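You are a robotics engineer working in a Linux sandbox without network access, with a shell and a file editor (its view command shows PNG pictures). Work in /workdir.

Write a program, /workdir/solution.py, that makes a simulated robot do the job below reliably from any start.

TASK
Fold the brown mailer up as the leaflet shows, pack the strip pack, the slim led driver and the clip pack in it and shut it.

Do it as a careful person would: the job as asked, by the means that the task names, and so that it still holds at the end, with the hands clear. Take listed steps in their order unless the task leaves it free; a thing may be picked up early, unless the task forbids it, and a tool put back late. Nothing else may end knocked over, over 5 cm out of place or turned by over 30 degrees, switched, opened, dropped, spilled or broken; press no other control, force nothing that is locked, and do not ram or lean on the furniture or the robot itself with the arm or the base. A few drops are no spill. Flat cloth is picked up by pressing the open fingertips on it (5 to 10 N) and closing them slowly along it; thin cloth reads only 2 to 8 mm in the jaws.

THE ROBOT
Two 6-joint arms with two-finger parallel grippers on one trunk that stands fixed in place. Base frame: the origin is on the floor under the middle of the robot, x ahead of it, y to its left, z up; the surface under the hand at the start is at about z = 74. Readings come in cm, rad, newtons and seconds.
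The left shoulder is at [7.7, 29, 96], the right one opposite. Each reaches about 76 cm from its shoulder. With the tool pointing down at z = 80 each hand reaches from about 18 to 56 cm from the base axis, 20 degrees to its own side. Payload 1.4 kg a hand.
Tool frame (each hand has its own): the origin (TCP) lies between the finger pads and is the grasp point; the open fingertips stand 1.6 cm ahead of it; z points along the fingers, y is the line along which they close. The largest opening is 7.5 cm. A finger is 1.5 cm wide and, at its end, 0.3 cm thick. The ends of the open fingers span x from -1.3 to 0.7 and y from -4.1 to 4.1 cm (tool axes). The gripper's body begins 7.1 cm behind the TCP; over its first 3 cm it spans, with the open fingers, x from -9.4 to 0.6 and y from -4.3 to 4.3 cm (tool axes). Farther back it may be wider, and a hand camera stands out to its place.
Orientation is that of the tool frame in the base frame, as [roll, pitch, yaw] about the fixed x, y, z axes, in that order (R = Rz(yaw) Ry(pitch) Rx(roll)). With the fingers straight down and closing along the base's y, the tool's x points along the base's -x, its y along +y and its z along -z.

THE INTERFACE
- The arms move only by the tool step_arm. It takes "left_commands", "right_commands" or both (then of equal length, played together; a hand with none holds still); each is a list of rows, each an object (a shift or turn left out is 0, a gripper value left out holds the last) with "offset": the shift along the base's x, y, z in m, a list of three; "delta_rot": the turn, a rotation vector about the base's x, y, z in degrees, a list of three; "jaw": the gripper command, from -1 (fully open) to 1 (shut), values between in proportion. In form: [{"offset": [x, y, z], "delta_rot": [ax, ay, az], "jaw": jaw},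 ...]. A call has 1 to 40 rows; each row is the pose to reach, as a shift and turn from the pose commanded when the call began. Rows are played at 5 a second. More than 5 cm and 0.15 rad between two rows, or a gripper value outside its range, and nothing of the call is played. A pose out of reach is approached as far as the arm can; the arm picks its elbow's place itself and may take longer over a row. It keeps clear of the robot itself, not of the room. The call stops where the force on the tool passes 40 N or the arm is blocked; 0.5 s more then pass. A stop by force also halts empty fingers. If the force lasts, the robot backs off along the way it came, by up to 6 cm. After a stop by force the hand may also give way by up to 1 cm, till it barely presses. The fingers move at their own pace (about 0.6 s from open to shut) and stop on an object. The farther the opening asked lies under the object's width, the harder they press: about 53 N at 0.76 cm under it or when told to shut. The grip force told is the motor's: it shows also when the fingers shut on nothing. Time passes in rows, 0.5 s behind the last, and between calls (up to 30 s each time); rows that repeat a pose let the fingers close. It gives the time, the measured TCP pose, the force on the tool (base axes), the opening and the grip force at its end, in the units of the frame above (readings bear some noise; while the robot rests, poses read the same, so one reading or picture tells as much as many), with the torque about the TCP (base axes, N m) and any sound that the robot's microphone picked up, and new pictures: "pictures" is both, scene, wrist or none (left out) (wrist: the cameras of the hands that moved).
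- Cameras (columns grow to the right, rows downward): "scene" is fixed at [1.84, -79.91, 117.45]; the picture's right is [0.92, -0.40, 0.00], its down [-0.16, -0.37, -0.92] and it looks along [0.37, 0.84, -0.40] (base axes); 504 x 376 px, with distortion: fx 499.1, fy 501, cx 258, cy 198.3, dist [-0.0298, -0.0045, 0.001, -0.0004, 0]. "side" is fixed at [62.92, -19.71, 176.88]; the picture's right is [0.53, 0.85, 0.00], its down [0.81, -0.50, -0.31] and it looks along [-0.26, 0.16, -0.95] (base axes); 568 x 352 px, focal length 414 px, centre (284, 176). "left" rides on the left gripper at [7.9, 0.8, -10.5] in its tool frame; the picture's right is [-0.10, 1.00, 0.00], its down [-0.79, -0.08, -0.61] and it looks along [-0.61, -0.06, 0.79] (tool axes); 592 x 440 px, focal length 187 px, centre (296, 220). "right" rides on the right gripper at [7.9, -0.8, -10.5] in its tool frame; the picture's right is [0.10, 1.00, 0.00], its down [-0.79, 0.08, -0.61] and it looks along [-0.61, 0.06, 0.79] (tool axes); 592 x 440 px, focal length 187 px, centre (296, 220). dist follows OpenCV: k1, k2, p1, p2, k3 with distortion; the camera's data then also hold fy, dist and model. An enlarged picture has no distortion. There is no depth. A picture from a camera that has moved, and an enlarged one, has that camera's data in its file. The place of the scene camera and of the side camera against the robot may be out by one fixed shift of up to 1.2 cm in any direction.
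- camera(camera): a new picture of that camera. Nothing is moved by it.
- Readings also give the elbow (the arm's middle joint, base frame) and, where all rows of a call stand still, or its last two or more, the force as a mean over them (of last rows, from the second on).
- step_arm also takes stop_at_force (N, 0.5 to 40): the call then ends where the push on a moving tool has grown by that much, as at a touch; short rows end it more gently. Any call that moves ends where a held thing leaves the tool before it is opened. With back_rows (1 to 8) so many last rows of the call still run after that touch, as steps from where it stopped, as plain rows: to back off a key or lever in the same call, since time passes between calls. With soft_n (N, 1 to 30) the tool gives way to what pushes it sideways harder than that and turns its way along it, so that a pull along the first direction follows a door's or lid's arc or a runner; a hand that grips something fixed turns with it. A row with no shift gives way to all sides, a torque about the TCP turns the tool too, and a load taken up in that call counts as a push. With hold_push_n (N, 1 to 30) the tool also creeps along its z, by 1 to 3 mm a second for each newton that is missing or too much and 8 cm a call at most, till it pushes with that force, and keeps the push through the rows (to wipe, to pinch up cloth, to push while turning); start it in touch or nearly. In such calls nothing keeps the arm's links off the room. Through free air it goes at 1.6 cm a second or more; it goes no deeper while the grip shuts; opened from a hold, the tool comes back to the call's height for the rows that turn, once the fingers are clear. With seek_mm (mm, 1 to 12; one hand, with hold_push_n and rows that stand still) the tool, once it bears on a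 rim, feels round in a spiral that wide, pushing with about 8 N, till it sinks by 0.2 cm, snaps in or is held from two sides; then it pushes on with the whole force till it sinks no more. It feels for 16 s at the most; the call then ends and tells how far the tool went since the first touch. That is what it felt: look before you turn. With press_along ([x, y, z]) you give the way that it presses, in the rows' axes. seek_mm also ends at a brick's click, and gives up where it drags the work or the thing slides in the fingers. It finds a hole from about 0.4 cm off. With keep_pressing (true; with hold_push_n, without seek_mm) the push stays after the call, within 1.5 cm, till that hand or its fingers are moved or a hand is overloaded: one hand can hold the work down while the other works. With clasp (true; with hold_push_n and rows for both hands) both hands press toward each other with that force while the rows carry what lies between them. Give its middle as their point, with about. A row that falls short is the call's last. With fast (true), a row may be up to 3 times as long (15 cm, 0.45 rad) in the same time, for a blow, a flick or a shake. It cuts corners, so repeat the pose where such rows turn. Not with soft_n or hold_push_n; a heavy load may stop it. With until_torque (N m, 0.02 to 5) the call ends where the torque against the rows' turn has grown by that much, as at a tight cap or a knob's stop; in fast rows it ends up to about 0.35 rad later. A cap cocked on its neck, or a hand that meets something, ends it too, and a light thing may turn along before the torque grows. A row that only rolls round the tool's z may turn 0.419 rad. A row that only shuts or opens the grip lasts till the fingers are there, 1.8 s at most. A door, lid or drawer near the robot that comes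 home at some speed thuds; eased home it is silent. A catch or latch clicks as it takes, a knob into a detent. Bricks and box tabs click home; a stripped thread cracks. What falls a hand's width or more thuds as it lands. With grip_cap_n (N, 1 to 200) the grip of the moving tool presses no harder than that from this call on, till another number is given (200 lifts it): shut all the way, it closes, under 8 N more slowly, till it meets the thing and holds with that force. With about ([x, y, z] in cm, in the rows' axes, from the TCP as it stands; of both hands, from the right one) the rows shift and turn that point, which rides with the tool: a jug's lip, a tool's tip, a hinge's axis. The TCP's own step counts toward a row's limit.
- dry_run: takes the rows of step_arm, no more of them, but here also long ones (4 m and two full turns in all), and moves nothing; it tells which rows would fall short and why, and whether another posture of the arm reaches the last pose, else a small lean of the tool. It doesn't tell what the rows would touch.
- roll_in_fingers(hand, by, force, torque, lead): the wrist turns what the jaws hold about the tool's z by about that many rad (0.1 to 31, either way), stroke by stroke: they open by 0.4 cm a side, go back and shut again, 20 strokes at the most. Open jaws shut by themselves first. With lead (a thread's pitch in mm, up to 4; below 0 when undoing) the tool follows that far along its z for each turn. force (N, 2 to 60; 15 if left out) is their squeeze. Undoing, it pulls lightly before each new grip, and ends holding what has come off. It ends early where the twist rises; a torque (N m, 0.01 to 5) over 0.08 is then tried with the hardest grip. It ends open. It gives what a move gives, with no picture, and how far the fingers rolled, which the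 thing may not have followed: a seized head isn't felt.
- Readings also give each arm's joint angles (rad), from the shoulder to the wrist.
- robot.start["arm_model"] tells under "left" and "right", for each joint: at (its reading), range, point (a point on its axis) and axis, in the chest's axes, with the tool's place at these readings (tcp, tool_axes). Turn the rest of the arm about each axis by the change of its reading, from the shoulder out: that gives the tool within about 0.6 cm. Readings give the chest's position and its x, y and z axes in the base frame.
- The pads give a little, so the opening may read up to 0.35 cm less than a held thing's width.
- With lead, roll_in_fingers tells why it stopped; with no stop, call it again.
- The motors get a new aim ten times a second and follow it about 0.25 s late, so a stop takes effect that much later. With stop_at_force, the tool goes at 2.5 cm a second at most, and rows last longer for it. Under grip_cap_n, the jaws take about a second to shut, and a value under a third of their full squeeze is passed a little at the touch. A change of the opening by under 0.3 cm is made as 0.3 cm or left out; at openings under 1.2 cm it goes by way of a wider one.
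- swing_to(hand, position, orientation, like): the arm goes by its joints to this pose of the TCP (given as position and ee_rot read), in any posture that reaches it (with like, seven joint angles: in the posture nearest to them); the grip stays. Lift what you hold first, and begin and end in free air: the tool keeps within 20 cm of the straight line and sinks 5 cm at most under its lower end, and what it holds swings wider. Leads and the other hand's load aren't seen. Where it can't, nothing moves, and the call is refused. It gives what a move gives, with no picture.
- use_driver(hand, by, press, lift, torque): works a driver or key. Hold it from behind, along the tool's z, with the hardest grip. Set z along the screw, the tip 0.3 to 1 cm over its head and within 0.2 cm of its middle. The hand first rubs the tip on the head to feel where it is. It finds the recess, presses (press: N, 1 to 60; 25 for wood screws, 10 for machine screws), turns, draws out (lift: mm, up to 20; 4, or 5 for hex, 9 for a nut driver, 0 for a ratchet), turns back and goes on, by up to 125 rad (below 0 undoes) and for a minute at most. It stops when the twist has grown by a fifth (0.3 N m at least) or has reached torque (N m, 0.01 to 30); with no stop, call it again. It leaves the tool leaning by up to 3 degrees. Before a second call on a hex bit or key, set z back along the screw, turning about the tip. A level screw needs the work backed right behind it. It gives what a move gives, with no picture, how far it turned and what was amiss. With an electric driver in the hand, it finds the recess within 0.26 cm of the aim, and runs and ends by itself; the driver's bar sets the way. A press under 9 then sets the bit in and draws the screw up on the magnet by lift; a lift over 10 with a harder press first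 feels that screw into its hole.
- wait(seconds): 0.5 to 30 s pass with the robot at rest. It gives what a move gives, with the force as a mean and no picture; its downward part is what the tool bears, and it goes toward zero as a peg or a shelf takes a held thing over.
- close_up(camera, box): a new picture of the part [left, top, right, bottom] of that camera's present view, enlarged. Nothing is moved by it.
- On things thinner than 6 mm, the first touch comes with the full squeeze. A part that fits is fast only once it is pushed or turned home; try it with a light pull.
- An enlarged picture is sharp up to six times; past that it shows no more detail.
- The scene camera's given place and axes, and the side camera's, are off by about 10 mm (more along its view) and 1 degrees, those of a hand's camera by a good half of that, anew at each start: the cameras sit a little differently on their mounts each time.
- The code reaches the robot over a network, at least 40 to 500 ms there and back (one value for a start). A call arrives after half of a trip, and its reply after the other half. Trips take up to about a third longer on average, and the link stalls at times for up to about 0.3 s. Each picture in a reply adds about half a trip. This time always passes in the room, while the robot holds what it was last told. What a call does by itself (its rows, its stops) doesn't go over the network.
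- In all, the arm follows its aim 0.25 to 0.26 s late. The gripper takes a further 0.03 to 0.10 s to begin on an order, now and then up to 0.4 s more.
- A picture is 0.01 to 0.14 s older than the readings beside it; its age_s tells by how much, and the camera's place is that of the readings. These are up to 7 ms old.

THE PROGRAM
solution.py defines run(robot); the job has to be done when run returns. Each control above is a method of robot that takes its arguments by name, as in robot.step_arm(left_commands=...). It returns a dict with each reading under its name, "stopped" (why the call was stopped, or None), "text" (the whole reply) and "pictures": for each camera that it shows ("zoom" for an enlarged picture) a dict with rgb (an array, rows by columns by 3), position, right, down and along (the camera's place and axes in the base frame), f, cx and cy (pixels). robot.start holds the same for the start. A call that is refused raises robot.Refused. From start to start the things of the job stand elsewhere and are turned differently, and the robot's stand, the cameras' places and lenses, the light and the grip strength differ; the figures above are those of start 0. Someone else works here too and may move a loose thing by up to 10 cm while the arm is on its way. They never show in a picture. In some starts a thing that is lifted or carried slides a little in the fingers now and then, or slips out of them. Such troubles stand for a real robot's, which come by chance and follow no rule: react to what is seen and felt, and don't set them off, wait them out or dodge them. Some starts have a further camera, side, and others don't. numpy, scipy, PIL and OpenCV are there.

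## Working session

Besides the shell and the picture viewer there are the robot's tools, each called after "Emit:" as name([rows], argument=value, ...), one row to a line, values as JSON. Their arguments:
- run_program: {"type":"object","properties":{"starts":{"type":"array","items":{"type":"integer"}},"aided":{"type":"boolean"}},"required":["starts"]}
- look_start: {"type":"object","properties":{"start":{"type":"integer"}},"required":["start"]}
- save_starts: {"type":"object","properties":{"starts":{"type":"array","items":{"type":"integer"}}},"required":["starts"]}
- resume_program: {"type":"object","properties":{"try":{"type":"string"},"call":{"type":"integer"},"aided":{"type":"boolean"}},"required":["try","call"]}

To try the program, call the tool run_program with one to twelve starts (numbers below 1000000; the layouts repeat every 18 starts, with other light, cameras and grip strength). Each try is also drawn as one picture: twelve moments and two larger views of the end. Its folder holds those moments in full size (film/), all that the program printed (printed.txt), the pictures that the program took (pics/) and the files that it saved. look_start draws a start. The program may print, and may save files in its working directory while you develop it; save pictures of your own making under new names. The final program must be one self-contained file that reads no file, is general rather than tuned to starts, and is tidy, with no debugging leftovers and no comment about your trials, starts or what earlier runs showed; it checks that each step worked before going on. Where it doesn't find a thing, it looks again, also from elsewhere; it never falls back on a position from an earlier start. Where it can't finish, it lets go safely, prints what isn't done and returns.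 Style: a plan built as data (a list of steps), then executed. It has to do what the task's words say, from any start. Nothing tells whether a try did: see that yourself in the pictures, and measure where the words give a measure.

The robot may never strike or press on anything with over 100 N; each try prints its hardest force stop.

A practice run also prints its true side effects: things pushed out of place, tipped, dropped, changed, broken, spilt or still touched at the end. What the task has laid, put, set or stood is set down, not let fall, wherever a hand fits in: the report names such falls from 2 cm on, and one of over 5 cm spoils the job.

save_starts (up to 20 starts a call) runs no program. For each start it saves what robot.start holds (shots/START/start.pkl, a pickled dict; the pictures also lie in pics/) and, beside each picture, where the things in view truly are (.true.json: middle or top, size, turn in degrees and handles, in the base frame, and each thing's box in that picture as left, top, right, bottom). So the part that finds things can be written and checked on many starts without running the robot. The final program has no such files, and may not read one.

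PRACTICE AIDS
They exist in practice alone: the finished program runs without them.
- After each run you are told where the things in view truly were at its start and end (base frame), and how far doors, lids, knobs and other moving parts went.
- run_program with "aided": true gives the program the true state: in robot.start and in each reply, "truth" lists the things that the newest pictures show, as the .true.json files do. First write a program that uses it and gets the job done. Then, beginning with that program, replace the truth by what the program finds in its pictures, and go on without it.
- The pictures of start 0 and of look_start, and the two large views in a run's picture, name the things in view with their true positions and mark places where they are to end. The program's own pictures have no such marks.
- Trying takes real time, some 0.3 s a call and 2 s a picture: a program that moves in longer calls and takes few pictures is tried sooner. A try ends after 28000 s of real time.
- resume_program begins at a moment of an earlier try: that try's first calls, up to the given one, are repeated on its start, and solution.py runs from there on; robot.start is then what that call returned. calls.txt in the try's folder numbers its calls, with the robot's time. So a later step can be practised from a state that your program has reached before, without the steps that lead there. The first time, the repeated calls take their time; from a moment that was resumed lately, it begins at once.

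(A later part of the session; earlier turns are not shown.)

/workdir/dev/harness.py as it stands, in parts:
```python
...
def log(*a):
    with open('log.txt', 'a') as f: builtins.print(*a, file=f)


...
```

Emit:
run_program(starts=[1,3,7,11,16,4], aided=true)

```text
start 1: the program ran to its end; ended at 546 s after 327 calls; force stops 0; side effects: none; picture: runs/080_start1/film.png
truly, at the start (base frame, cm): brown mailer middle [30.1, -14.0, 74.1], turned -104.0 degrees; strip pack middle [37.5, -46.3, 74.8], turned 55.0 degrees; brown mailer inside top [30.5, -14.1, 74.3], turned -104.0 degrees; slim led driver middle [35.8, 26.4, 74.9], turned -6.0 degrees; clip pack middle [61.2, 10.2, 74.8], turned 31.0 degrees; brown mailer left front ear middle [24.1, -0.1, 74.1], turned to -0.0 degrees (shut 90.0, open 0.0); brown mailer left outer wall middle [33.2, -1.2, 74.1], turned to -0.0 degrees (shut 90.0, open 0.0); brown mailer left wall top middle [34.1, 2.4, 74.1], turned to 0.0 degrees (shut 90.0, open 0.0); brown mailer left inner wall middle [35.0, 5.9, 74.1], turned to 0.0 degrees (shut 90.0, open 0.0); brown mailer front wall middle [21.2, -11.8, 74.1], turned to 0.0 degrees (shut 90.0, open 0.0); brown mailer left back ear middle [41.8, -4.4, 74.1], turned to 0.0 degrees (shut 90.0, open 0.0); brown mailer right outer wall middle [27.0, -26.8, 74.1], turned to -0.0 degrees (shut 90.0, open 0.0); brown mailer right front ear middle [18.4, -23.7, 74.1], turned to -0.0 degrees (shut 90.0, open 0.0); brown mailer back wall middle [39.1, -16.2, 74.1], turned to -0.0 degrees (shut 90.0, open 0.0); brown mailer right wall top middle [26.1, -30.4, 74.1], turned to 0.0 degrees (shut 90.0, open 0.0); brown mailer right back ear middle [36.1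, -28.0, 74.1], turned to 0.0 degrees (shut 90.0, open 0.0)
truly, at the end (base frame, cm): brown mailer middle [41.5, -4.1, 74.1], turned -88.0 degrees; strip pack middle [40.1, -9.2, 78.8], turned 118.0 degrees; brown mailer inside top [41.9, -4.1, 74.3], turned -88.0 degrees; slim led driver middle [44.6, -0.6, 76.9], turned -88.0 degrees; clip pack middle [42.2, -2.4, 75.1], turned 2.0 degrees; brown mailer left wall top middle [41.2, 5.4, 80.8], turned to 93.3 degrees (shut 90.0, open 0.0); brown mailer lid middle [47.7, -3.9, 86.6], turned to -0.4 degrees (shut 90.0, open 0.0); brown mailer left inner wall middle [41.2, 5.1, 77.5], turned to 86.1 degrees (shut 90.0, open 0.0); brown mailer left outer wall middle [41.2, 5.8, 77.5], turned to 89.6 degrees (shut 90.0, open 0.0); brown mailer left front ear middle [37.9, 5.3, 77.4], turned to 89.5 degrees (shut 90.0, open 0.0); brown mailer left lid wing middle [47.3, 7.3, 86.6], turned to 0.2 degrees (shut 90.0, open 0.0); brown mailer left back ear middle [44.5, 5.5, 77.4], turned to 89.5 degrees (shut 90.0, open 0.0); brown mailer front wall middle [35.5, -4.3, 77.5], turned to 89.3 degrees (shut 90.0, open 0.0); brown mailer back wall middle [47.4, -3.9, 77.5], turned to 88.9 degrees (shut 90.0, open 0.0); brown mailer tuck flap middle [47.9, -3.9, 95.3], turned to -0.0 degrees (shut 90.0, open 0.0); brown mailer right wall top middle [41.8, -13.6, 80.8], turned to 91.7 degrees (shut 90.0, open 0.0)
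truly, parts that move: brown mailer left front ear turns from 90 (shut) to 0 (open) degrees: -0 at the start, -0 to 172 on the way, 89.5 at the end; brown mailer left outer wall turns from 90 (shut) to 0 (open) degrees: -0 at the start, -0 to 90.4 on the way, 89.6 at the end; brown mailer left wall top turns from 90 (shut) to 0 (open) degrees: 0 at the start, 0 to 99.6 on the way, 93.3 at the end; brown mailer left inner wall turns from 90 (shut) to 0 (open) degrees: 0 at the start, 0 to 104.8 on the way, 86.1 at the end; brown mailer front wall turns from 90 (shut) to 0 (open) degrees: 0 at the start, 0 to 91.7 on the way, 89.3 at the end; brown mailer left back ear turns from 90 (shut) to 0 (open) degrees: 0 at the start, -78.9 to 171.1 on the way, 89.5 at the end; brown mailer right outer wall turns from 90 (shut) to 0 (open) degrees: -0 at the start, -0 to 90.4 on the way, 89.6 at the end; brown mailer right front ear turns from 90 (shut) to 0 (open) degrees: -0 at the start, -0 to 172 on the way, 89.5 at the end
STOPPED pack the slim led driver Trouble('a place is out of reach')

start 3: the program ran to its end; ended at 64 s after 45 calls; force stops 0; side effects: none; picture: runs/080_start3/film.png
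truly, at the start (base frame, cm): brown mailer middle [26.8, -10.4, 74.1], turned -112.0 degrees; strip pack middle [27.2, -47.9, 74.8], turned 175.0 degrees; brown mailer inside top [27.2, -10.5, 74.3], turned -112.0 degrees; slim led driver middle [25.6, 18.3, 74.9], turned 8.0 degrees; clip pack middle [52.5, -0.6, 74.8], turned -145.0 degrees; brown mailer left outer wall middle [31.8, 1.8, 74.1], turned to -0.0 degrees (shut 90.0, open 0.0); brown mailer left front ear middle [22.9, 4.3, 74.1], turned to -0.0 degrees (shut 90.0, open 0.0); brown mailer left wall top middle [33.2, 5.2, 74.1], turned to 0.0 degrees (shut 90.0, open 0.0); brown mailer left inner wall middle [34.6, 8.6, 74.1], turned to 0.0 degrees (shut 90.0, open 0.0); brown mailer left back ear middle [39.8, -2.6, 74.1], turned to 0.0 degrees (shut 90.0, open 0.0); brown mailer front wall middle [18.3, -6.9, 74.1], turned to 0.0 degrees (shut 90.0, open 0.0); brown mailer right back ear middle [30.6, -25.1, 74.1], turned to 0.0 degrees (shut 90.0, open 0.0); brown mailer right lid wing middle [39.6, -27.7, 74.1], turned to 0.0 degrees (shut 90.0, open 0.0); brown mailer back wall middle [35.4, -13.9, 74.1], turned to -0.0 degrees (shut 90.0, open 0.0); brown mailer right outer wall middle [21.8, -22.6, 74.1], turned to -0.0 degrees (shut 90.0, open 0.0); brown mailer right wall top middle [20.4, -26.0, 74.1], turned to 0.0 degrees (shut 90.0, open 0.0)
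truly, at the end (base frame, cm): brown mailer middle [26.8, -10.4, 74.1], turned -112.0 degrees; strip pack middle [27.2, -47.9, 74.8], turned 175.0 degrees; brown mailer inside top [27.2, -10.5, 74.3], turned -112.0 degrees; slim led driver middle [25.6, 18.3, 74.9], turned 8.0 degrees; clip pack middle [52.5, -0.6, 74.8], turned -145.0 degrees; brown mailer left lid wing middle [48.0, -7.0, 74.1], turned to 0.0 degrees (shut 90.0, open 0.0); brown mailer lid middle [43.8, -17.3, 74.1], turned to -0.0 degrees (shut 90.0, open 0.0); brown mailer left back ear middle [39.8, -2.6, 74.1], turned to 0.0 degrees (shut 90.0, open 0.0); brown mailer back wall middle [35.4, -13.9, 74.1], turned to -0.0 degrees (shut 90.0, open 0.0); blue plug middle [50.1, 55.8, 74.7], turned -90.0 degrees; brown mailer tuck flap middle [51.8, -20.7, 74.1], turned to -0.0 degrees (shut 90.0, open 0.0); blue test lead middle [35.7, 55.7, 74.3]; brown mailer left outer wall middle [31.8, 1.8, 74.1], turned to -0.0 degrees (shut 90.0, open 0.0); brown mailer right lid wing middle [39.6, -27.7, 74.1], turned to 0.0 degrees (shut 90.0, open 0.0); brown mailer left wall top middle [33.2, 5.2, 74.1], turned to 0.0 degrees (shut 90.0, open 0.0); brown mailer right back ear middle [30.6, -25.1, 74.1], turned to 0.0 degrees (shut 90.0, open 0.0)
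truly, parts that move: brown mailer left outer wall turns from 90 (shut) to 0 (open) degrees: -0 at the start, -0 to -0 on the way, -0 at the end; brown mailer left front ear turns from 90 (shut) to 0 (open) degrees: -0 at the start, -0 to -0 on the way, -0 at the end; brown mailer left wall top turns from 90 (shut) to 0 (open) degrees: 0 at the start, 0 to 0 on the way, 0 at the end; brown mailer left inner wall turns from 90 (shut) to 0 (open) degrees: 0 at the start, 0 to 0 on the way, 0 at the end; brown mailer left back ear turns from 90 (shut) to 0 (open) degrees: 0 at the start, 0 to 0 on the way, 0 at the end; brown mailer front wall turns from 90 (shut) to 0 (open) degrees: 0 at the start, 0 to 0 on the way, 0 at the end; brown mailer right back ear turns from 90 (shut) to 0 (open) degrees: 0 at the start, 0 to 0 on the way, 0 at the end; brown mailer right lid wing turns from 90 (shut) to 0 (open) degrees: 0 at the start, 0 to 0 on the way, 0 at the end
STOPPED find the things Trouble('the strip pack was not found')

start 7: the program ran to its end; ended at 177 s after 122 calls; force stops 0; side effects: mailer back is still touched; picture: runs/080_start7/film.png
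truly, at the start (base frame, cm): brown mailer middle [30.9, 9.4, 74.1], turned -126.0 degrees; strip pack middle [27.1, -32.0, 74.8], turned 3.0 degrees; brown mailer inside top [31.2, 9.2, 74.3], turned -126.0 degrees; slim led driver middle [29.3, 38.0, 74.9], turned 173.0 degrees; clip pack middle [48.8, 40.5, 74.8], turned 0.0 degrees; brown mailer left front ear middle [30.6, 24.6, 74.1], turned to -0.0 degrees (shut 90.0, open 0.0); brown mailer right outer wall middle [23.1, -1.3, 74.1], turned to -0.0 degrees (shut 90.0, open 0.0); brown mailer right back ear middle [31.2, -5.7, 74.1], turned to 0.0 degrees (shut 90.0, open 0.0); brown mailer right wall top middle [21.0, -4.3, 74.1], turned to 0.0 degrees (shut 90.0, open 0.0); brown mailer right inner wall middle [18.9, -7.2, 74.1], turned to 0.0 degrees (shut 90.0, open 0.0); brown mailer left outer wall middle [38.6, 20.1, 74.1], turned to -0.0 degrees (shut 90.0, open 0.0); brown mailer left wall top middle [40.8, 23.1, 74.1], turned to 0.0 degrees (shut 90.0, open 0.0); brown mailer back wall middle [38.4, 4.0, 74.1], turned to -0.0 degrees (shut 90.0, open 0.0); brown mailer right front ear middle [16.4, 4.9, 74.1], turned to -0.0 degrees (shut 90.0, open 0.0); brown mailer front wall middle [23.4, 14.8, 74.1], turned to 0.0 degrees (shut 90.0, open 0.0); brown mailer left inner wall middle [42.9, 26.1, 74.1], turned to 0.0 degrees (shut 90.0, open 0.0)
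truly, at the end (base frame, cm): brown mailer middle [31.1, 9.4, 74.2], turned -126.0 degrees; strip pack middle [40.5, -35.0, 74.8], turned -1.0 degrees; brown mailer inside top [31.4, 9.2, 74.3], turned -126.0 degrees; slim led driver middle [38.5, 37.0, 74.9], turned -179.0 degrees; clip pack middle [48.8, 40.5, 74.8], turned 0.0 degrees; brown mailer back wall middle [38.6, 4.0, 74.1], turned to 0.0 degrees (shut 90.0, open 0.0); brown mailer right back ear middle [31.9, -5.1, 76.1], turned to 46.8 degrees (shut 90.0, open 0.0); brown mailer left back ear middle [45.6, 13.9, 74.2], turned to 0.1 degrees (shut 90.0, open 0.0); brown mailer right wall top middle [21.2, -4.3, 74.2], turned to -0.0 degrees (shut 90.0, open 0.0); brown mailer right inner wall middle [19.1, -7.3, 74.2], turned to -0.0 degrees (shut 90.0, open 0.0); brown mailer lid middle [46.0, -1.3, 74.1], turned to 0.0 degrees (shut 90.0, open 0.0); brown mailer right outer wall middle [23.4, -1.3, 74.2], turned to 0.0 degrees (shut 90.0, open 0.0); brown mailer left outer wall middle [38.8, 20.1, 74.2], turned to 0.0 degrees (shut 90.0, open 0.0); brown mailer right lid wing middle [39.5, -10.4, 74.2], turned to 0.1 degrees (shut 90.0, open 0.0); brown mailer left lid wing middle [52.5, 7.8, 74.2], turned to 0.1 degrees (shut 90.0, open 0.0); brown mailer left wall top middle [40.9, 23.1, 74.2], turned to -0.0 degrees (shut 90.0, open 0.0)
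truly, parts that move: brown mailer left front ear turns from 90 (shut) to 0 (open) degrees: -0 at the start, -0 to -0 on the way, -0 at the end; brown mailer right outer wall turns from 90 (shut) to 0 (open) degrees: -0 at the start, -0 to -0 on the way, 0 at the end; brown mailer right back ear turns from 90 (shut) to 0 (open) degrees: 0 at the start, 0 to 89.6 on the way, 46.8 at the end; brown mailer right wall top turns from 90 (shut) to 0 (open) degrees: 0 at the start, 0 to 0 on the way, -0 at the end; brown mailer right inner wall turns from 90 (shut) to 0 (open) degrees: 0 at the start, 0 to 0 on the way, -0 at the end; brown mailer left outer wall turns from 90 (shut) to 0 (open) degrees: -0 at the start, -0 to -0 on the way, 0 at the end; brown mailer left wall top turns from 90 (shut) to 0 (open) degrees: 0 at the start, 0 to 0 on the way, -0 at the end; brown mailer back wall turns from 90 (shut) to 0 (open) degrees: -0 at the start, -0 to -0 on the way, 0 at the end
STOPPED raise the back wall Trouble('the back ear could not be lifted')

start 11: the program ran to its end; ended at 649 s after 389 calls; force stops 0; side effects: none; picture: runs/080_start11/film.png
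truly, at the start (base frame, cm): brown mailer middle [44.4, -2.1, 74.1], turned -95.0 degrees; strip pack middle [66.2, -40.0, 74.8], turned -24.0 degrees; brown mailer inside top [44.8, -2.2, 74.3], turned -95.0 degrees; slim led driver middle [58.8, 32.2, 74.9], turned 102.0 degrees; clip pack middle [37.5, 28.7, 74.8], turned 4.0 degrees; brown mailer right front ear middle [34.2, -13.4, 74.1], turned to -0.0 degrees (shut 90.0, open 0.0); brown mailer right wall top middle [42.9, -18.9, 74.1], turned to 0.0 degrees (shut 90.0, open 0.0); brown mailer right outer wall middle [43.2, -15.3, 74.1], turned to -0.0 degrees (shut 90.0, open 0.0); brown mailer right inner wall middle [42.6, -22.6, 74.1], turned to 0.0 degrees (shut 90.0, open 0.0); brown mailer front wall middle [35.2, -1.3, 74.1], turned to 0.0 degrees (shut 90.0, open 0.0); brown mailer right back ear middle [52.4, -15.0, 74.1], turned to 0.0 degrees (shut 90.0, open 0.0); brown mailer left front ear middle [36.3, 10.7, 74.1], turned to -0.0 degrees (shut 90.0, open 0.0); brown mailer left wall top middle [45.8, 14.7, 74.1], turned to 0.0 degrees (shut 90.0, open 0.0); brown mailer left outer wall middle [45.5, 11.0, 74.1], turned to -0.0 degrees (shut 90.0, open 0.0); brown mailer back wall middle [53.6, -2.9, 74.1], turned to -0.0 degrees (shut 90.0, open 0.0); brown mailer left inner wall middle [46.1, 18.3, 74.1], turned to 0.0 degrees (shut 90.0, open 0.0)
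truly, at the end (base frame, cm): brown mailer middle [40.4, -7.1, 74.1], turned -87.0 degrees; strip pack middle [37.9, -7.1, 75.1], turned 90.0 degrees; brown mailer inside top [40.8, -7.0, 74.3], turned -87.0 degrees; slim led driver middle [43.2, -4.1, 75.2], turned -86.0 degrees; clip pack middle [43.2, -11.1, 75.1], turned 4.0 degrees; brown mailer left lid wing middle [45.7, 4.5, 86.6], turned to -0.9 degrees (shut 90.0, open 0.0); brown mailer right lid wing middle [44.4, -15.0, 86.6], turned to 101.8 degrees (shut 90.0, open 0.0); brown mailer left wall top middle [39.9, 2.4, 80.8], turned to 92.5 degrees (shut 90.0, open 0.0); brown mailer right wall top middle [41.0, -16.6, 80.8], turned to 91.7 degrees (shut 90.0, open 0.0); brown mailer tuck flap middle [43.8, -6.9, 93.9], turned to 58.6 degrees (shut 90.0, open 0.0); brown mailer left front ear middle [36.6, 2.2, 77.4], turned to 89.5 degrees (shut 90.0, open 0.0); brown mailer right front ear middle [37.7, -16.7, 77.4], turned to 89.5 degrees (shut 90.0, open 0.0); brown mailer left outer wall middle [39.9, 2.8, 77.5], turned to 89.6 degrees (shut 90.0, open 0.0); brown mailer right outer wall middle [41.0, -16.9, 77.5], turned to 89.6 degrees (shut 90.0, open 0.0); brown mailer left inner wall middle [39.9, 2.1, 77.5], turned to 86.9 degrees (shut 90.0, open 0.0); brown mailer right inner wall middle [41.0, -16.2, 77.5], turned to 87.7 degrees (shut 90.0, open 0.0)
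truly, parts that move: brown mailer right front ear turns from 90 (shut) to 0 (open) degrees: -0 at the start, -0 to 172 on the way, 89.5 at the end; brown mailer right wall top turns from 90 (shut) to 0 (open) degrees: 0 at the start, 0 to 99.6 on the way, 91.7 at the end; brown mailer right outer wall turns from 90 (shut) to 0 (open) degrees: -0 at the start, -0 to 90.4 on the way, 89.6 at the end; brown mailer right inner wall turns from 90 (shut) to 0 (open) degrees: 0 at the start, 0 to 99.9 on the way, 87.7 at the end; brown mailer front wall turns from 90 (shut) to 0 (open) degrees: 0 at the start, 0 to 90.1 on the way, 89.5 at the end; brown mailer right back ear turns from 90 (shut) to 0 (open) degrees: 0 at the start, -79.2 to 171.9 on the way, 89.5 at the end; brown mailer left front ear turns from 90 (shut) to 0 (open) degrees: -0 at the start, -0 to 172 on the way, 89.5 at the end; brown mailer left wall top turns from 90 (shut) to 0 (open) degrees: 0 at the start, 0 to 99.4 on the way, 92.5 at the end

start 16: the program ran to its end; ended at 778 s after 392 calls; force stops 0; side effects: none; picture: runs/080_start16/film.png
truly, at the start (base frame, cm): brown mailer middle [38.4, 3.6, 74.1], turned -115.0 degrees; strip pack middle [64.5, -26.9, 74.8], turned -106.0 degrees; brown mailer inside top [38.8, 3.5, 74.3], turned -115.0 degrees; slim led driver middle [44.9, 39.6, 74.9], turned 162.0 degrees; clip pack middle [62.3, 25.3, 74.8], turned 57.0 degrees; brown mailer right front ear middle [25.0, -3.5, 74.1], turned to -0.0 degrees (shut 90.0, open 0.0); brown mailer right wall top middle [31.3, -11.7, 74.1], turned to 0.0 degrees (shut 90.0, open 0.0); brown mailer right outer wall middle [32.8, -8.4, 74.1], turned to -0.0 degrees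 (shut 90.0, open 0.0); brown mailer right inner wall middle [29.8, -15.0, 74.1], turned to 0.0 degrees (shut 90.0, open 0.0); brown mailer left front ear middle [35.2, 18.5, 74.1], turned to -0.0 degrees (shut 90.0, open 0.0); brown mailer right back ear middle [41.6, -11.2, 74.1], turned to 0.0 degrees (shut 90.0, open 0.0); brown mailer front wall middle [30.0, 7.5, 74.1], turned to 0.0 degrees (shut 90.0, open 0.0); brown mailer left outer wall middle [43.9, 15.6, 74.1], turned to -0.0 degrees (shut 90.0, open 0.0); brown mailer left wall top middle [45.5, 18.9, 74.1], turned to 0.0 degrees (shut 90.0, open 0.0); brown mailer back wall middle [46.8, -0.3, 74.1], turned to -0.0 degrees (shut 90.0, open 0.0); brown mailer left inner wall middle [47.0, 22.2, 74.1], turned to 0.0 degrees (shut 90.0, open 0.0)
truly, at the end (base frame, cm): brown mailer middle [42.0, -8.1, 74.1], turned -85.0 degrees; strip pack middle [39.6, -7.7, 75.1], turned -88.0 degrees; brown mailer inside top [42.4, -8.1, 74.3], turned -85.0 degrees; slim led driver middle [44.8, -4.8, 75.2], turned 95.0 degrees; clip pack middle [44.7, -11.8, 75.1], turned -175.0 degrees; brown mailer left lid wing middle [46.9, 3.6, 86.6], turned to -1.0 degrees (shut 90.0, open 0.0); brown mailer right lid wing middle [46.2, -16.0, 86.6], turned to 101.6 degrees (shut 90.0, open 0.0); brown mailer left wall top middle [41.1, 1.4, 80.8], turned to 92.8 degrees (shut 90.0, open 0.0); brown mailer right wall top middle [42.9, -17.6, 80.9], turned to 88.9 degrees (shut 90.0, open 0.0); brown mailer tuck flap middle [45.4, -7.8, 94.0], turned to 55.9 degrees (shut 90.0, open 0.0); brown mailer left front ear middle [37.9, 1.1, 77.4], turned to 89.5 degrees (shut 90.0, open 0.0); brown mailer left outer wall middle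 [41.1, 1.7, 77.5], turned to 89.6 degrees (shut 90.0, open 0.0); brown mailer right front ear middle [39.6, -17.9, 77.4], turned to 89.5 degrees (shut 90.0, open 0.0); brown mailer left inner wall middle [41.2, 1.0, 77.5], turned to 86.6 degrees (shut 90.0, open 0.0); brown mailer right outer wall middle [42.9, -17.9, 77.5], turned to 89.6 degrees (shut 90.0, open 0.0); brown mailer right inner wall middle [42.8, -17.2, 77.6], turned to 90.5 degrees (shut 90.0, open 0.0)
truly, parts that move: brown mailer right front ear turns from 90 (shut) to 0 (open) degrees: -0 at the start, -0 to 172 on the way, 89.5 at the end; brown mailer right wall top turns from 90 (shut) to 0 (open) degrees: 0 at the start, 0 to 99.4 on the way, 88.9 at the end; brown mailer right outer wall turns from 90 (shut) to 0 (open) degrees: -0 at the start, -0.1 to 90.4 on the way, 89.6 at the end; brown mailer right inner wall turns from 90 (shut) to 0 (open) degrees: 0 at the start, 0 to 105.7 on the way, 90.5 at the end; brown mailer left front ear turns from 90 (shut) to 0 (open) degrees: -0 at the start, -0 to 172 on the way, 89.5 at the end; brown mailer right back ear turns from 90 (shut) to 0 (open) degrees: 0 at the start, -78.7 to 167.3 on the way, 89.5 at the end; brown mailer front wall turns from 90 (shut) to 0 (open) degrees: 0 at the start, 0 to 91.3 on the way, 89.5 at the end; brown mailer left outer wall turns from 90 (shut) to 0 (open) degrees: -0 at the start, -0.3 to 90.4 on the way, 89.6 at the end

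start 4: the program ran to its end; ended at 110 s after 80 calls; force stops 0; side effects: none; picture: runs/080_start4/film.png
truly, at the start (base frame, cm): brown mailer middle [27.7, 2.2, 74.1], turned -91.0 degrees; strip pack middle [37.5, -27.1, 74.8], turned -171.0 degrees; brown mailer inside top [28.1, 2.1, 74.3], turned -91.0 degrees; slim led driver middle [44.5, 20.0, 74.9], turned 38.0 degrees; clip pack middle [22.7, 30.9, 74.8], turned 17.0 degrees; brown mailer right outer wall middle [27.4, -11.0, 74.1], turned to -0.0 degrees (shut 90.0, open 0.0); brown mailer right back ear middle [36.5, -10.2, 74.1], turned to 0.0 degrees (shut 90.0, open 0.0); brown mailer right wall top middle [27.3, -14.7, 74.1], turned to 0.0 degrees (shut 90.0, open 0.0); brown mailer right inner wall middle [27.2, -18.3, 74.1], turned to 0.0 degrees (shut 90.0, open 0.0); brown mailer left inner wall middle [28.2, 22.7, 74.1], turned to 0.0 degrees (shut 90.0, open 0.0); brown mailer left wall top middle [28.2, 19.0, 74.1], turned to 0.0 degrees (shut 90.0, open 0.0); brown mailer right front ear middle [18.3, -9.7, 74.1], turned to -0.0 degrees (shut 90.0, open 0.0); brown mailer left outer wall middle [28.1, 15.4, 74.1], turned to -0.0 degrees (shut 90.0, open 0.0); brown mailer back wall middle [37.0, 1.9, 74.1], turned to -0.0 degrees (shut 90.0, open 0.0); brown mailer left back ear middle [37.1, 14.1, 74.1], turned to 0.0 degrees (shut 90.0, open 0.0); brown mailer right lid wing middle [45.8, -9.5, 74.1], turned to 0.0 degrees (shut 90.0, open 0.0)
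truly, at the end (base frame, cm): brown mailer middle [27.7, 2.2, 74.1], turned -91.0 degrees; strip pack middle [40.4, -35.1, 74.8], turned 180.0 degrees; brown mailer inside top [28.1, 2.1, 74.3], turned -91.0 degrees; slim led driver middle [40.3, 35.5, 74.9], turned 1.0 degrees; clip pack middle [22.7, 30.9, 74.8], turned 17.0 degrees; brown mailer left inner wall middle [28.2, 22.7, 74.1], turned to 0.0 degrees (shut 90.0, open 0.0); brown mailer left wall top middle [28.2, 19.0, 74.1], turned to 0.0 degrees (shut 90.0, open 0.0); brown mailer left outer wall middle [28.1, 15.4, 74.1], turned to -0.0 degrees (shut 90.0, open 0.0); brown mailer left front ear middle [18.9, 14.5, 74.1], turned to -0.0 degrees (shut 90.0, open 0.0); brown mailer left back ear middle [37.1, 14.1, 74.1], turned to 0.0 degrees (shut 90.0, open 0.0); brown mailer right inner wall middle [27.2, -18.3, 74.1], turned to 0.0 degrees (shut 90.0, open 0.0); brown mailer front wall middle [18.5, 2.4, 74.1], turned to 0.0 degrees (shut 90.0, open 0.0); brown mailer right lid wing middle [45.8, -9.5, 74.1], turned to 0.0 degrees (shut 90.0, open 0.0); brown mailer right back ear middle [36.5, -10.2, 74.1], turned to 0.0 degrees (shut 90.0, open 0.0); brown mailer right wall top middle [27.3, -14.7, 74.1], turned to 0.0 degrees (shut 90.0, open 0.0); brown mailer left lid wing middle [46.4, 12.9, 74.1], turned to 0.0 degrees (shut 90.0, open 0.0)
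truly, parts that move: brown mailer right outer wall turns from 90 (shut) to 0 (open) degrees: -0 at the start, -0 to -0 on the way, -0 at the end; brown mailer right back ear turns from 90 (shut) to 0 (open) degrees: 0 at the start, 0 to 0 on the way, 0 at the end; brown mailer right wall top turns from 90 (shut) to 0 (open) degrees: 0 at the start, 0 to 0 on the way, 0 at the end; brown mailer right inner wall turns from 90 (shut) to 0 (open) degrees: 0 at the start, 0 to 0 on the way, 0 at the end; brown mailer left inner wall turns from 90 (shut) to 0 (open) degrees: 0 at the start, 0 to 0 on the way, 0 at the end; brown mailer left wall top turns from 90 (shut) to 0 (open) degrees: 0 at the start, 0 to 0 on the way, 0 at the end; brown mailer right front ear turns from 90 (shut) to 0 (open) degrees: -0 at the start, -0 to -0 on the way, -0 at the end; brown mailer left outer wall turns from 90 (shut) to 0 (open) degrees: -0 at the start, -0 to -0 on the way, -0 at the end
STOPPED set the clip pack aside Trouble("row 1: the arm would meet the robot's body; short by 2.7 cm and 0.017 rad")
```

```bash
cd /workdir; ./S x 80 | cut -c1-230
```

```text
## /workdir/runs/080_start1/
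gauge [0.34 -0.36 -0.59] blank [30.1 -14.0 -13.6]
  LOOK raise_back_wall:1050 0.2s err[0.01 -0.06 0.24] back 90/90 base 0/1 Rbe 20/31 FIXED Rbe 
STOPPED pack the slim led driver Trouble('a place is out of reach')
final {'Lfe': 90, 'Louter': 90, 'Ltop': 93, 'Linner': 86, 'front': 89, 'Lbe': 90, 'Router': 90, 'Rfe': 90, 'back': 89, 'Rtop': 92, 'Rbe': 90, 'lid': 0, 'Rwing': 0, 'Lwing': 0, 'Rinner': 88, 'tuck': 0, 'base': 0
finthi@25/14 setstrpacasi@40/33 setslileddriasi@55/23 setclipacasi@70/26 briblanea@85/1 raibacwal@86/76 crebacwal@124/15 raifrowal@130/43 cenmai@152/5 folrigear@159/26 chahan@169/15 follefear@179/27 holbotwal@189/18 locrigsid@201/
## /workdir/runs/080_start11/
gauge [-0.34 -0.86 -0.86] blank [44.4 -2.1 -5.0]
  LOOK bring_blank_near:1025 0.2s err[-0.24 -0.03 0.48] Rbe 20/28 FIXED Rbe 
  LOOK raise_back_wall:1050 0.2s err[-0.03 0.08 0.16] back 90/90 base 1/1 Rbe 20/28 FIXED Rbe 
  LOOK centre_mailer:1106 0.2s err[0.08 -0.08 -0.14] base 1/1 front 90/87 back 66/66 FIXED front 
  LOOK fold_wings:1526 0.2s err[0.21 -0.09 -0.25] back 91/90 lid 2/2 tuck 59/58 Lwing 98/1 Rwing 101/102 FIXED Lwing 
  LOOK shut_lid:1553 0.2s err[0.16 -8.58 -0.28] lid 92/1 tuck 90/59 FIXED place FIXED lid FIXED tuck 
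final {'Rfe': 90, 'Rtop': 92, 'Router': 90, 'Rinner': 88, 'front': 90, 'Rbe': 90, 'Lfe': 90, 'Ltop': 92, 'Louter': 90, 'back': 89, 'Linner': 87, 'Lbe': 90, 'Rwing': 102, 'Lwing': -1, 'lid': 1, 'tuck': 59, 'base
finthi@25/12 setstrpacasi@36/24 setslileddriasi@51/29 setclipacasi@66/22 briblanea@81/57 raibacwal@112/42 crebacwal@136/15 raifrowal@142/40 cenmai@163/5 folrigear@170/27 chahan@180/15 follefear@190/26 holbotwal@200/19 locrigsid@21
## /workdir/runs/080_start16/
gauge [-1.45 -0.14 0.20] blank [38.4 3.6 -24.8]
  LOOK take_back_ear:1001 0.2s err[0.12 0.24 0.01] Rbe 12/34 FIXED Rbe 
  LOOK raise_back_wall:1050 0.2s err[-0.17 -0.01 0.13] back 90/87 base 1/4 Rbe 20/35 FIXED base FIXED Rbe 
  LOOK fold_wings:1526 0.2s err[0.20 -0.02 -0.07] back 91/90 lid 1/2 tuck 56/56 Lwing 100/1 Rwing 103/102 FIXED Lwing 
  LOOK shut_lid:1553 0.2s err[0.16 -8.64 -0.58] lid 91/1 tuck 90/56 FIXED place FIXED lid FIXED tuck 
final {'Rfe': 90, 'Rtop': 89, 'Router': 90, 'Rinner': 90, 'Lfe': 90, 'Rbe': 90, 'front': 90, 'Louter': 90, 'Ltop': 93, 'back': 90, 'Linner': 87, 'Rwing': 102, 'Lbe': 90, 'lid': 1, 'Lwing': -1, 'tuck': 56, 'base
finthi@25/18 setstrpacasi@40/30 setslileddriasi@55/2 setclipacasi@56/87 briblanea@101/2 raibacwal@102/114 crebacwal@153/17 raifrowal@159/48 cenmai@181/7 folrigear@188/30 chahan@198/17 follefear@208/30 holbotwal@218/22 locrigsid@23
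## /workdir/runs/080_start3/
gauge [-1.49 -0.54 0.44] blank [26.8 -10.4 -22.1]
STOPPED find the things Trouble('the strip pack was not found')
final {'Louter': 0, 'Lfe': 0, 'Ltop': 0, 'Linner': 0, 'Lbe': 0, 'front': 0, 'Rbe': 0, 'Rwing': 0, 'back': 0, 'Router': 0, 'Rtop': 0, 'lid': 0, 'Lwing': 0, 'tuck': 0, 'Rinner': 0, 'base': 0}
 | last ('25', '38', 'find the things')
## /workdir/runs/080_start4/
gauge [-0.49 -0.23 -0.07] blank [27.7 2.2 -1.4]
   !! #79 step_arm ["left hand out of reach, approached as far as the arm can: row 2 (row 2: the arm would meet the robot's body; short by 1.2 cm and 0.0 rad)"]
   !! #80 step_arm ["left hand out of reach, approached as far as the arm can: row 1 (row 1: the arm would meet the robot's body; short by 2.7 cm and 0.017 rad)"]
STOPPED set the clip pack aside Trouble("row 1: the arm would meet the robot's body; short by 2.7 cm and 0.017 rad")
final {'Router': 0, 'Rbe': 0, 'Rtop': 0, 'Rinner': 0, 'Linner': 0, 'Ltop': 0, 'Rfe': 0, 'Louter': 0, 'back': 0, 'Lbe': 0, 'Rwing': 0, 'Lwing': 0, 'lid': 0, 'Lfe': 0, 'front': 0, 'tuck': 0, 'base': 0}
finthi@25/17 setstrpacasi@42/23 setslileddriasi@57/25 | last ('72', '100', 'set the clip pack aside')
## /workdir/runs/080_start7/
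gauge [-0.42 -0.19 0.08] blank [30.9 9.4 -35.8]
  LOOK take_back_ear:1001 0.2s err[0.05 0.38 -0.13] Rbe 12/40 FIXED Rbe 
  LOOK take_back_ear:1011 0.2s err[0.06 0.40 -0.20] Rbe 12/43 FIXED Rbe 
  LOOK take_back_ear:1011 0.2s err[0.07 0.38 -0.11] Rbe 12/45 FIXED Rbe 
  LOOK take_back_ear:1011 0.2s err[0.09 0.40 -0.01] Rbe 12/46 FIXED Rbe 
  LOOK take_back_ear:1011 0.2s err[0.08 0.35 -0.08] Rbe 12/47 FIXED Rbe 
STOPPED raise the back wall Trouble('the back ear could not be lifted')
final {'Lfe': 0, 'Router': 0, 'Rbe': 47, 'Rtop': 0, 'Rinner': 0, 'Louter': 0, 'Ltop': 0, 'back': 0, 'Rfe': 0, 'front': 0, 'Linner': 0, 'Rwing': 0, 'Lbe': 0, 'lid': 0, 'tuck': 0, 'Lwing': 0, 'base': 0}
finthi@25/16 setstrpacasi@40/23 setslileddriasi@55/22 setclipacasi@70/1 briblanea@71/1 | last ('72', '96', 'raise the back wall')
```

```bash
cd /workdir && cat > F <<'E'
#!/bin/bash
# ./F rundir from to [width]: log between two step titles
sed 's/lag\[[-0. 1]*\] //g' runs/$1/log.txt | awk "/: $2/,/${3:-zzzz}/" | cut -c1-${4:-190}
E
chmod +x F; ./F 080_start1 "let go of the box" ; echo; ./F 080_start11 "let go of the box" ": pack the clip"
```

```text
=== call 257, 428 s: let go of the box
#258 429s let_go_of_box:1257/let_go:694 R[-0.9 9.1 2.6] lag[0.1 -0.1 -0.2] F[-2 2 1] w2.96 Rtop=92
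#259 430s let_go_of_box:1257/let_go:695 R[-4.6 9.2 9.7] lag[-0.0 0.0 -0.3] F[2 -0 -2] w2.96 
#260 432s let_go_of_box:1258 L[-6.8 15.1 21.2] lag[0.2 0.1 0.2] F[1 -1 0] w0.00 R[-6.7 14.9 20.8] lag[0.3 -0.1 -0.2] F[2 -0 -1] w2.96 
  LOOK let_go_of_box:1259 0.2s err[-0.09 -0.14 -0.12] back 89/88 front 90/88 
=== call 263, 434 s: pack the strip pack
#264 435s pack:1431 L[-6.8 22.9 20.9] lag[0.2 -0.1 -0.1] F[-4 -1 -2] w0.00 R[-6.7 23.1 20.4] lag[0.3 0.1 -0.6] F[-3 -1 -2] w2.96 
#265 437s pick:1345 R[-0.8 51.6 8.1] F[0 0 2] w7.49 
#267 440s pick:1354 R[1.2 51.3 0.4] lag[-0.2 -0.1 -0.0] F[-3 -2 1] w5.62 st[36.9 -49.5 74.8 1.0 0.0]
#268 443s pick:1355 R[1.4 51.4 0.4] F[-0 0 1] w3.16 st[36.9 -49.9 74.8 -3.0 0.0]
#269 444s pack:1436 R[1.3 51.4 3.2] lag[-0.1 -0.0 -0.2] F[-1 -1 -2] w3.16 st[36.8 -49.9 77.6 -3.0 0.0]
#270 450s pack:1437 R[-0.9 -0.3 9.1] lag[0.0 -0.3 -0.1] F[-3 4 0] w3.16 st[38.7 -4.3 83.2 88.0 19.0]
#272 453s pack:1440 R[1.7 -0.0 1.3] F[-1 -0 5] w3.12 st[40.5 -3.6 79.0 78.0 42.0]
#273 454s pack:1441/release:1365 R[1.8 -0.0 1.3] lag[0.2 -0.0 0.1] F[-2 2 4] w4.10 st[40.8 -3.7 78.7 78.0 38.0]
#274 456s pack:1441/release:1366 R[-0.7 0.0 9.0] lag[0.2 0.0 -0.2] F[3 -2 -1] w4.13 
#275 457s slide_to_front:1456 R[1.5 0.3 5.8] lag[-0.0 0.3 -0.2] F[-2 1 0] w0.00 
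#276 462s slide_to_front:1457 R[-0.5 -0.3 1.1] lag[0.6 -0.3 0.1] F[-0 2 0] w0.00 front=89 st[38.3 -4.4 78.9 101.0 41.0]
#277 463s slide_to_front:1458 R[0.1 -0.1 8.6] lag[0.1 -0.1 -0.4] F[-0 -1 -2] w0.00 
#278 464s pack:1444 R[0.2 -4.2 9.9] lag[0.2 -0.2 -0.1] F[-4 6 -1] w6.01 
#280 468s pack:1446 R[-6.8 23.0 20.7] lag[0.2 0.0 -0.3] F[-0 -1 -2] w6.01 
  LOOK pack:1447 0.2s err[-0.05 -0.15 0.16] back 89/89 
=== call 283, 470 s: pack the clip pack
#284 471s pack:1431 L[-6.8 22.9 20.9] lag[0.2 -0.1 -0.1] F[2 1 0] w0.00 R[-6.9 23.0 20.8] lag[0.1 -0.0 -0.2] F[-3 -1 -2] w6.01 
#285 474s pick:1345 L[-5.7 42.7 6.7] F[-1 1 2] w7.45 
#287 476s pick:1354 L[-0.2 42.2 0.6] lag[-0.2 -0.1 -0.1] F[-1 -0 2] w6.55 
#288 479s pick:1355 L[0.0 42.3 0.7] F[-0 0 1] w4.13 
#289 480s pack:1436 L[-0.2 42.5 3.5] lag[-0.2 0.2 -0.2] F[0 -0 -3] w4.13 cl[38.1 43.4 77.6 1.0 1.0]
   !! #290 step_arm ['stopped in row 8 (left hand): the held thing left the tool; the commanded pose is now the measured one']
#291 486s pack:1437 L[-0.0 -3.4 9.0] lag[0.1 -0.2 -0.0] F[-2 4 1] w0.00 cl[38.5 30.8 74.8 0.0 0.0]
#293 488s pack:1449 L[-7.0 22.8 21.0] lag[0.0 -0.2 -0.0] F[-2 -0 -1] w0.00 
#294 490s survey:1286 L[3.2 42.0 18.1] lag[0.2 -0.3 0.1] F[-4 -2 -1] w7.49 
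#296 492s survey:1286 L[-0.8 27.3 17.9] F[5 -1 1] w7.49 
#298 494s pack:1431 L[-6.9 23.3 21.0] lag[0.1 0.3 -0.0] F[-2 -1 -1] w7.49 R[-7.0 23.1 20.9] F[1 -1 -1] w6.01 
#299 497s pick:1345 L[-5.8 30.2 6.7] F[0 1 2] w7.49 
#301 500s pick:1354 L[1.5 30.0 2.0] lag[1.7 0.3 1.2] F[-2 -0 8] w6.67 sl[41.9 35.9 74.9 2.0 0.0]
#302 503s pick:1355 L[0.1 29.9 1.0] lag[0.3 0.1 0.2] F[-1 0 5] w4.10 
#303 504s pack:1436 L[-0.1 30.0 3.9] lag[-0.2 0.1 -0.0] F[-0 -0 -3] w4.10 cl[38.3 31.0 77.7 1.0 0.0]
#304 508s pack:1437 L[0.0 -3.3 9.2] F[-2 4 -1] w4.10 cl[39.4 -2.2 83.0 2.0 2.0]
#306 510s pack:1440 L[2.9 -3.2 1.6] lag[0.2 -0.0 0.3] F[-0 1 2] w4.10 box[1.0 -5.0 0.7] st[40.1 -9.0 78.9 114.0 41.0] cl[42.4 -1.8 75.3 2.0 2.0]
#307 512s pack:1441/release:1365 L[2.8 -3.3 1.5] lag[0.1 -0.1 0.3] F[-0 1 1] w5.11 box[1.0 -5.0 0.7] 
#308 514s pack:1441/release:1366 L[0.3 -3.1 9.1] lag[0.1 0.1 -0.2] F[1 -0 -2] w5.11 box[1.0 -4.9 0.8] 
#309 518s pack:1444 L[-0.0 -4.0 10.1] F[-2 3 -0] w6.01 box[1.0 -4.9 0.8] 
#311 522s pack:1446 L[-7.0 23.1 21.2] lag[-0.0 0.1 0.2] F[3 1 1] w6.01 box[1.0 -5.0 0.5] 
  LOOK pack:1447 0.2s err[-0.02 -0.19 -0.33] back 89/89 
=== call 314, 523 s: pack the slim led driver
#315 524s pack:1431 L[-7.1 23.0 21.2] lag[-0.1 -0.0 0.2] F[0 -0 1] w6.01 R[-7.0 22.9 20.8] lag[0.0 -0.1 -0.2] F[-2 -2 -2] w6.01 
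#316 526s pick:1345 L[-2.1 39.2 8.4] lag[0.0 -0.2 0.2] F[1 0 1] w7.49 
#318 528s pick:1345 L[0.4 39.4 8.5] lag[-0.1 -0.1 0.3] F[0 -1 1] w7.49 
#320 531s pick:1354 L[2.6 39.5 0.5] F[-2 -0 2] w6.20 
#321 534s pick:1355 L[2.7 39.5 0.5] F[-1 -0 0] w3.74 
#322 535s pack:1436 L[2.5 39.6 3.4] F[2 -1 -4] w3.74 sl[41.7 35.9 77.7 2.0 0.0]
#323 540s pack:1437 L[-0.0 3.9 9.6] lag[-0.2 0.0 0.1] F[2 -1 -2] w3.74 sl[40.8 0.5 83.9 -88.0 22.0]
#325 543s pack:1440 L[3.4 3.2 2.7] lag[0.8 0.9 1.2] F[-5 7 19] w3.78 sl[44.3 -0.1 77.5 -88.0 23.0]
#326 545s pack:1441/release:1365 L[3.8 2.7 2.9] lag[1.1 0.4 1.4] F[-4 4 18] w4.64 box[0.4 -0.5 -0.9] back=87 sl[44.9 -0.5 76.9 -89.0 0.0] cl[42.5 -2.3 75.1 2.0 0.0]
#327 546s pack:1441/release:1366 L[0.5 3.9 9.5] lag[0.4 -0.0 -0.0] F[4 -3 -2] w4.80 box[0.4 -0.5 -0.9] back=89 st[40.1 -9.2 78.8 118.0 40.0] sl[44.6 -0.6 76.9 -88.0 0.0] cl[42.2 -2.4 75.1 2.
#327 546s pack:1444 L[0.5 3.9 9.5] lag[0.4 -0.0 -0.0] F[4 -3 -2] w4.80 box[0.4 -0.5 -0.9] 
STOPPED pack the slim led driver Trouble('a place is out of reach')
final {'Lfe': 90, 'Louter': 90, 'Ltop': 93, 'Linner': 86, 'front': 89, 'Lbe': 90, 'Router': 90, 'Rfe': 90, 'back': 89, 'Rtop': 92, 'Rbe': 90, 'lid': 0, 'Rwing': 0, 'Lwing': 0, 'Rinner': 88, 

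=== call 282, 455 s: let go of the box
#283 456s let_go_of_box:1257/let_go:694 R[-1.1 9.4 3.0] F[0 -1 -0] w2.97 
#284 458s let_go_of_box:1257/let_go:695 R[-4.7 9.3 10.1] F[1 0 -2] w2.97 
#285 460s let_go_of_box:1258 L[-6.9 15.1 20.9] F[1 -1 0] w0.00 R[-6.8 15.0 21.0] lag[0.2 0.0 0.0] F[0 -1 -2] w2.97 
  LOOK let_go_of_box:1259 0.2s err[-0.03 -0.05 0.01] back 89/89 front 90/88 
=== call 288, 461 s: pack the strip pack
#289 462s pack:1431 L[-7.0 23.2 21.0] lag[0.0 0.2 -0.0] F[-2 -2 -2] w0.00 R[-6.8 23.1 21.0] lag[0.2 0.1 0.0] F[-1 -1 0] w2.97 
#290 465s pick:1345 R[-2.2 37.5 8.2] F[-1 -1 1] w7.50 
#292 467s pick:1354 R[-0.3 37.4 0.5] lag[-0.2 -0.1 0.0] F[-2 1 2] w5.58 
#293 471s pick:1355 R[-0.2 37.5 0.5] F[-1 -0 0] w3.12 
#294 472s pack:1436 R[-0.4 37.4 3.4] lag[-0.2 -0.1 -0.1] F[-2 -0 -1] w3.12 st[40.6 -36.3 77.7 1.0 0.0]
#295 478s pack:1437 R[-1.2 0.1 9.3] lag[-0.2 -0.0 0.0] F[-3 3 0] w3.12 st[39.3 1.4 83.7 91.0 19.0]
#297 480s pack:1440 R[1.5 0.1 1.4] F[-0 0 1] w3.12 st[42.0 1.3 75.8 90.0 18.0]
#298 482s pack:1441/release:1365 R[1.5 0.1 1.3] F[1 -1 1] w4.11 st[42.1 1.3 75.1 91.0 0.0]
#299 484s pack:1441/release:1366 R[-1.0 0.0 9.1] lag[-0.0 -0.0 -0.2] F[-0 0 -2] w4.11 
#300 485s slide_to_front:1456 R[1.5 0.1 6.2] lag[-0.0 0.1 0.2] F[-3 2 1] w0.00 
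#301 489s slide_to_front:1457 R[-0.8 -0.0 1.1] lag[0.3 -0.0 0.1] F[3 -3 0] w0.00 st[37.9 1.3 75.1 87.0 0.0]
#302 490s slide_to_front:1458 R[-0.1 -0.0 8.7] lag[-0.1 -0.0 -0.3] F[1 1 -2] w0.00 
#303 492s pack:1444 R[-0.1 -4.2 10.0] lag[-0.1 -0.2 -0.0] F[-4 5 -1] w6.00 
#305 496s pack:1446 R[-6.8 23.0 20.9] lag[0.2 -0.0 -0.1] F[2 0 1] w6.00 
  LOOK pack:1447 0.2s err[0.06 -0.06 0.07] back 89/89 
=== call 308, 497 s: pack the clip pack
```

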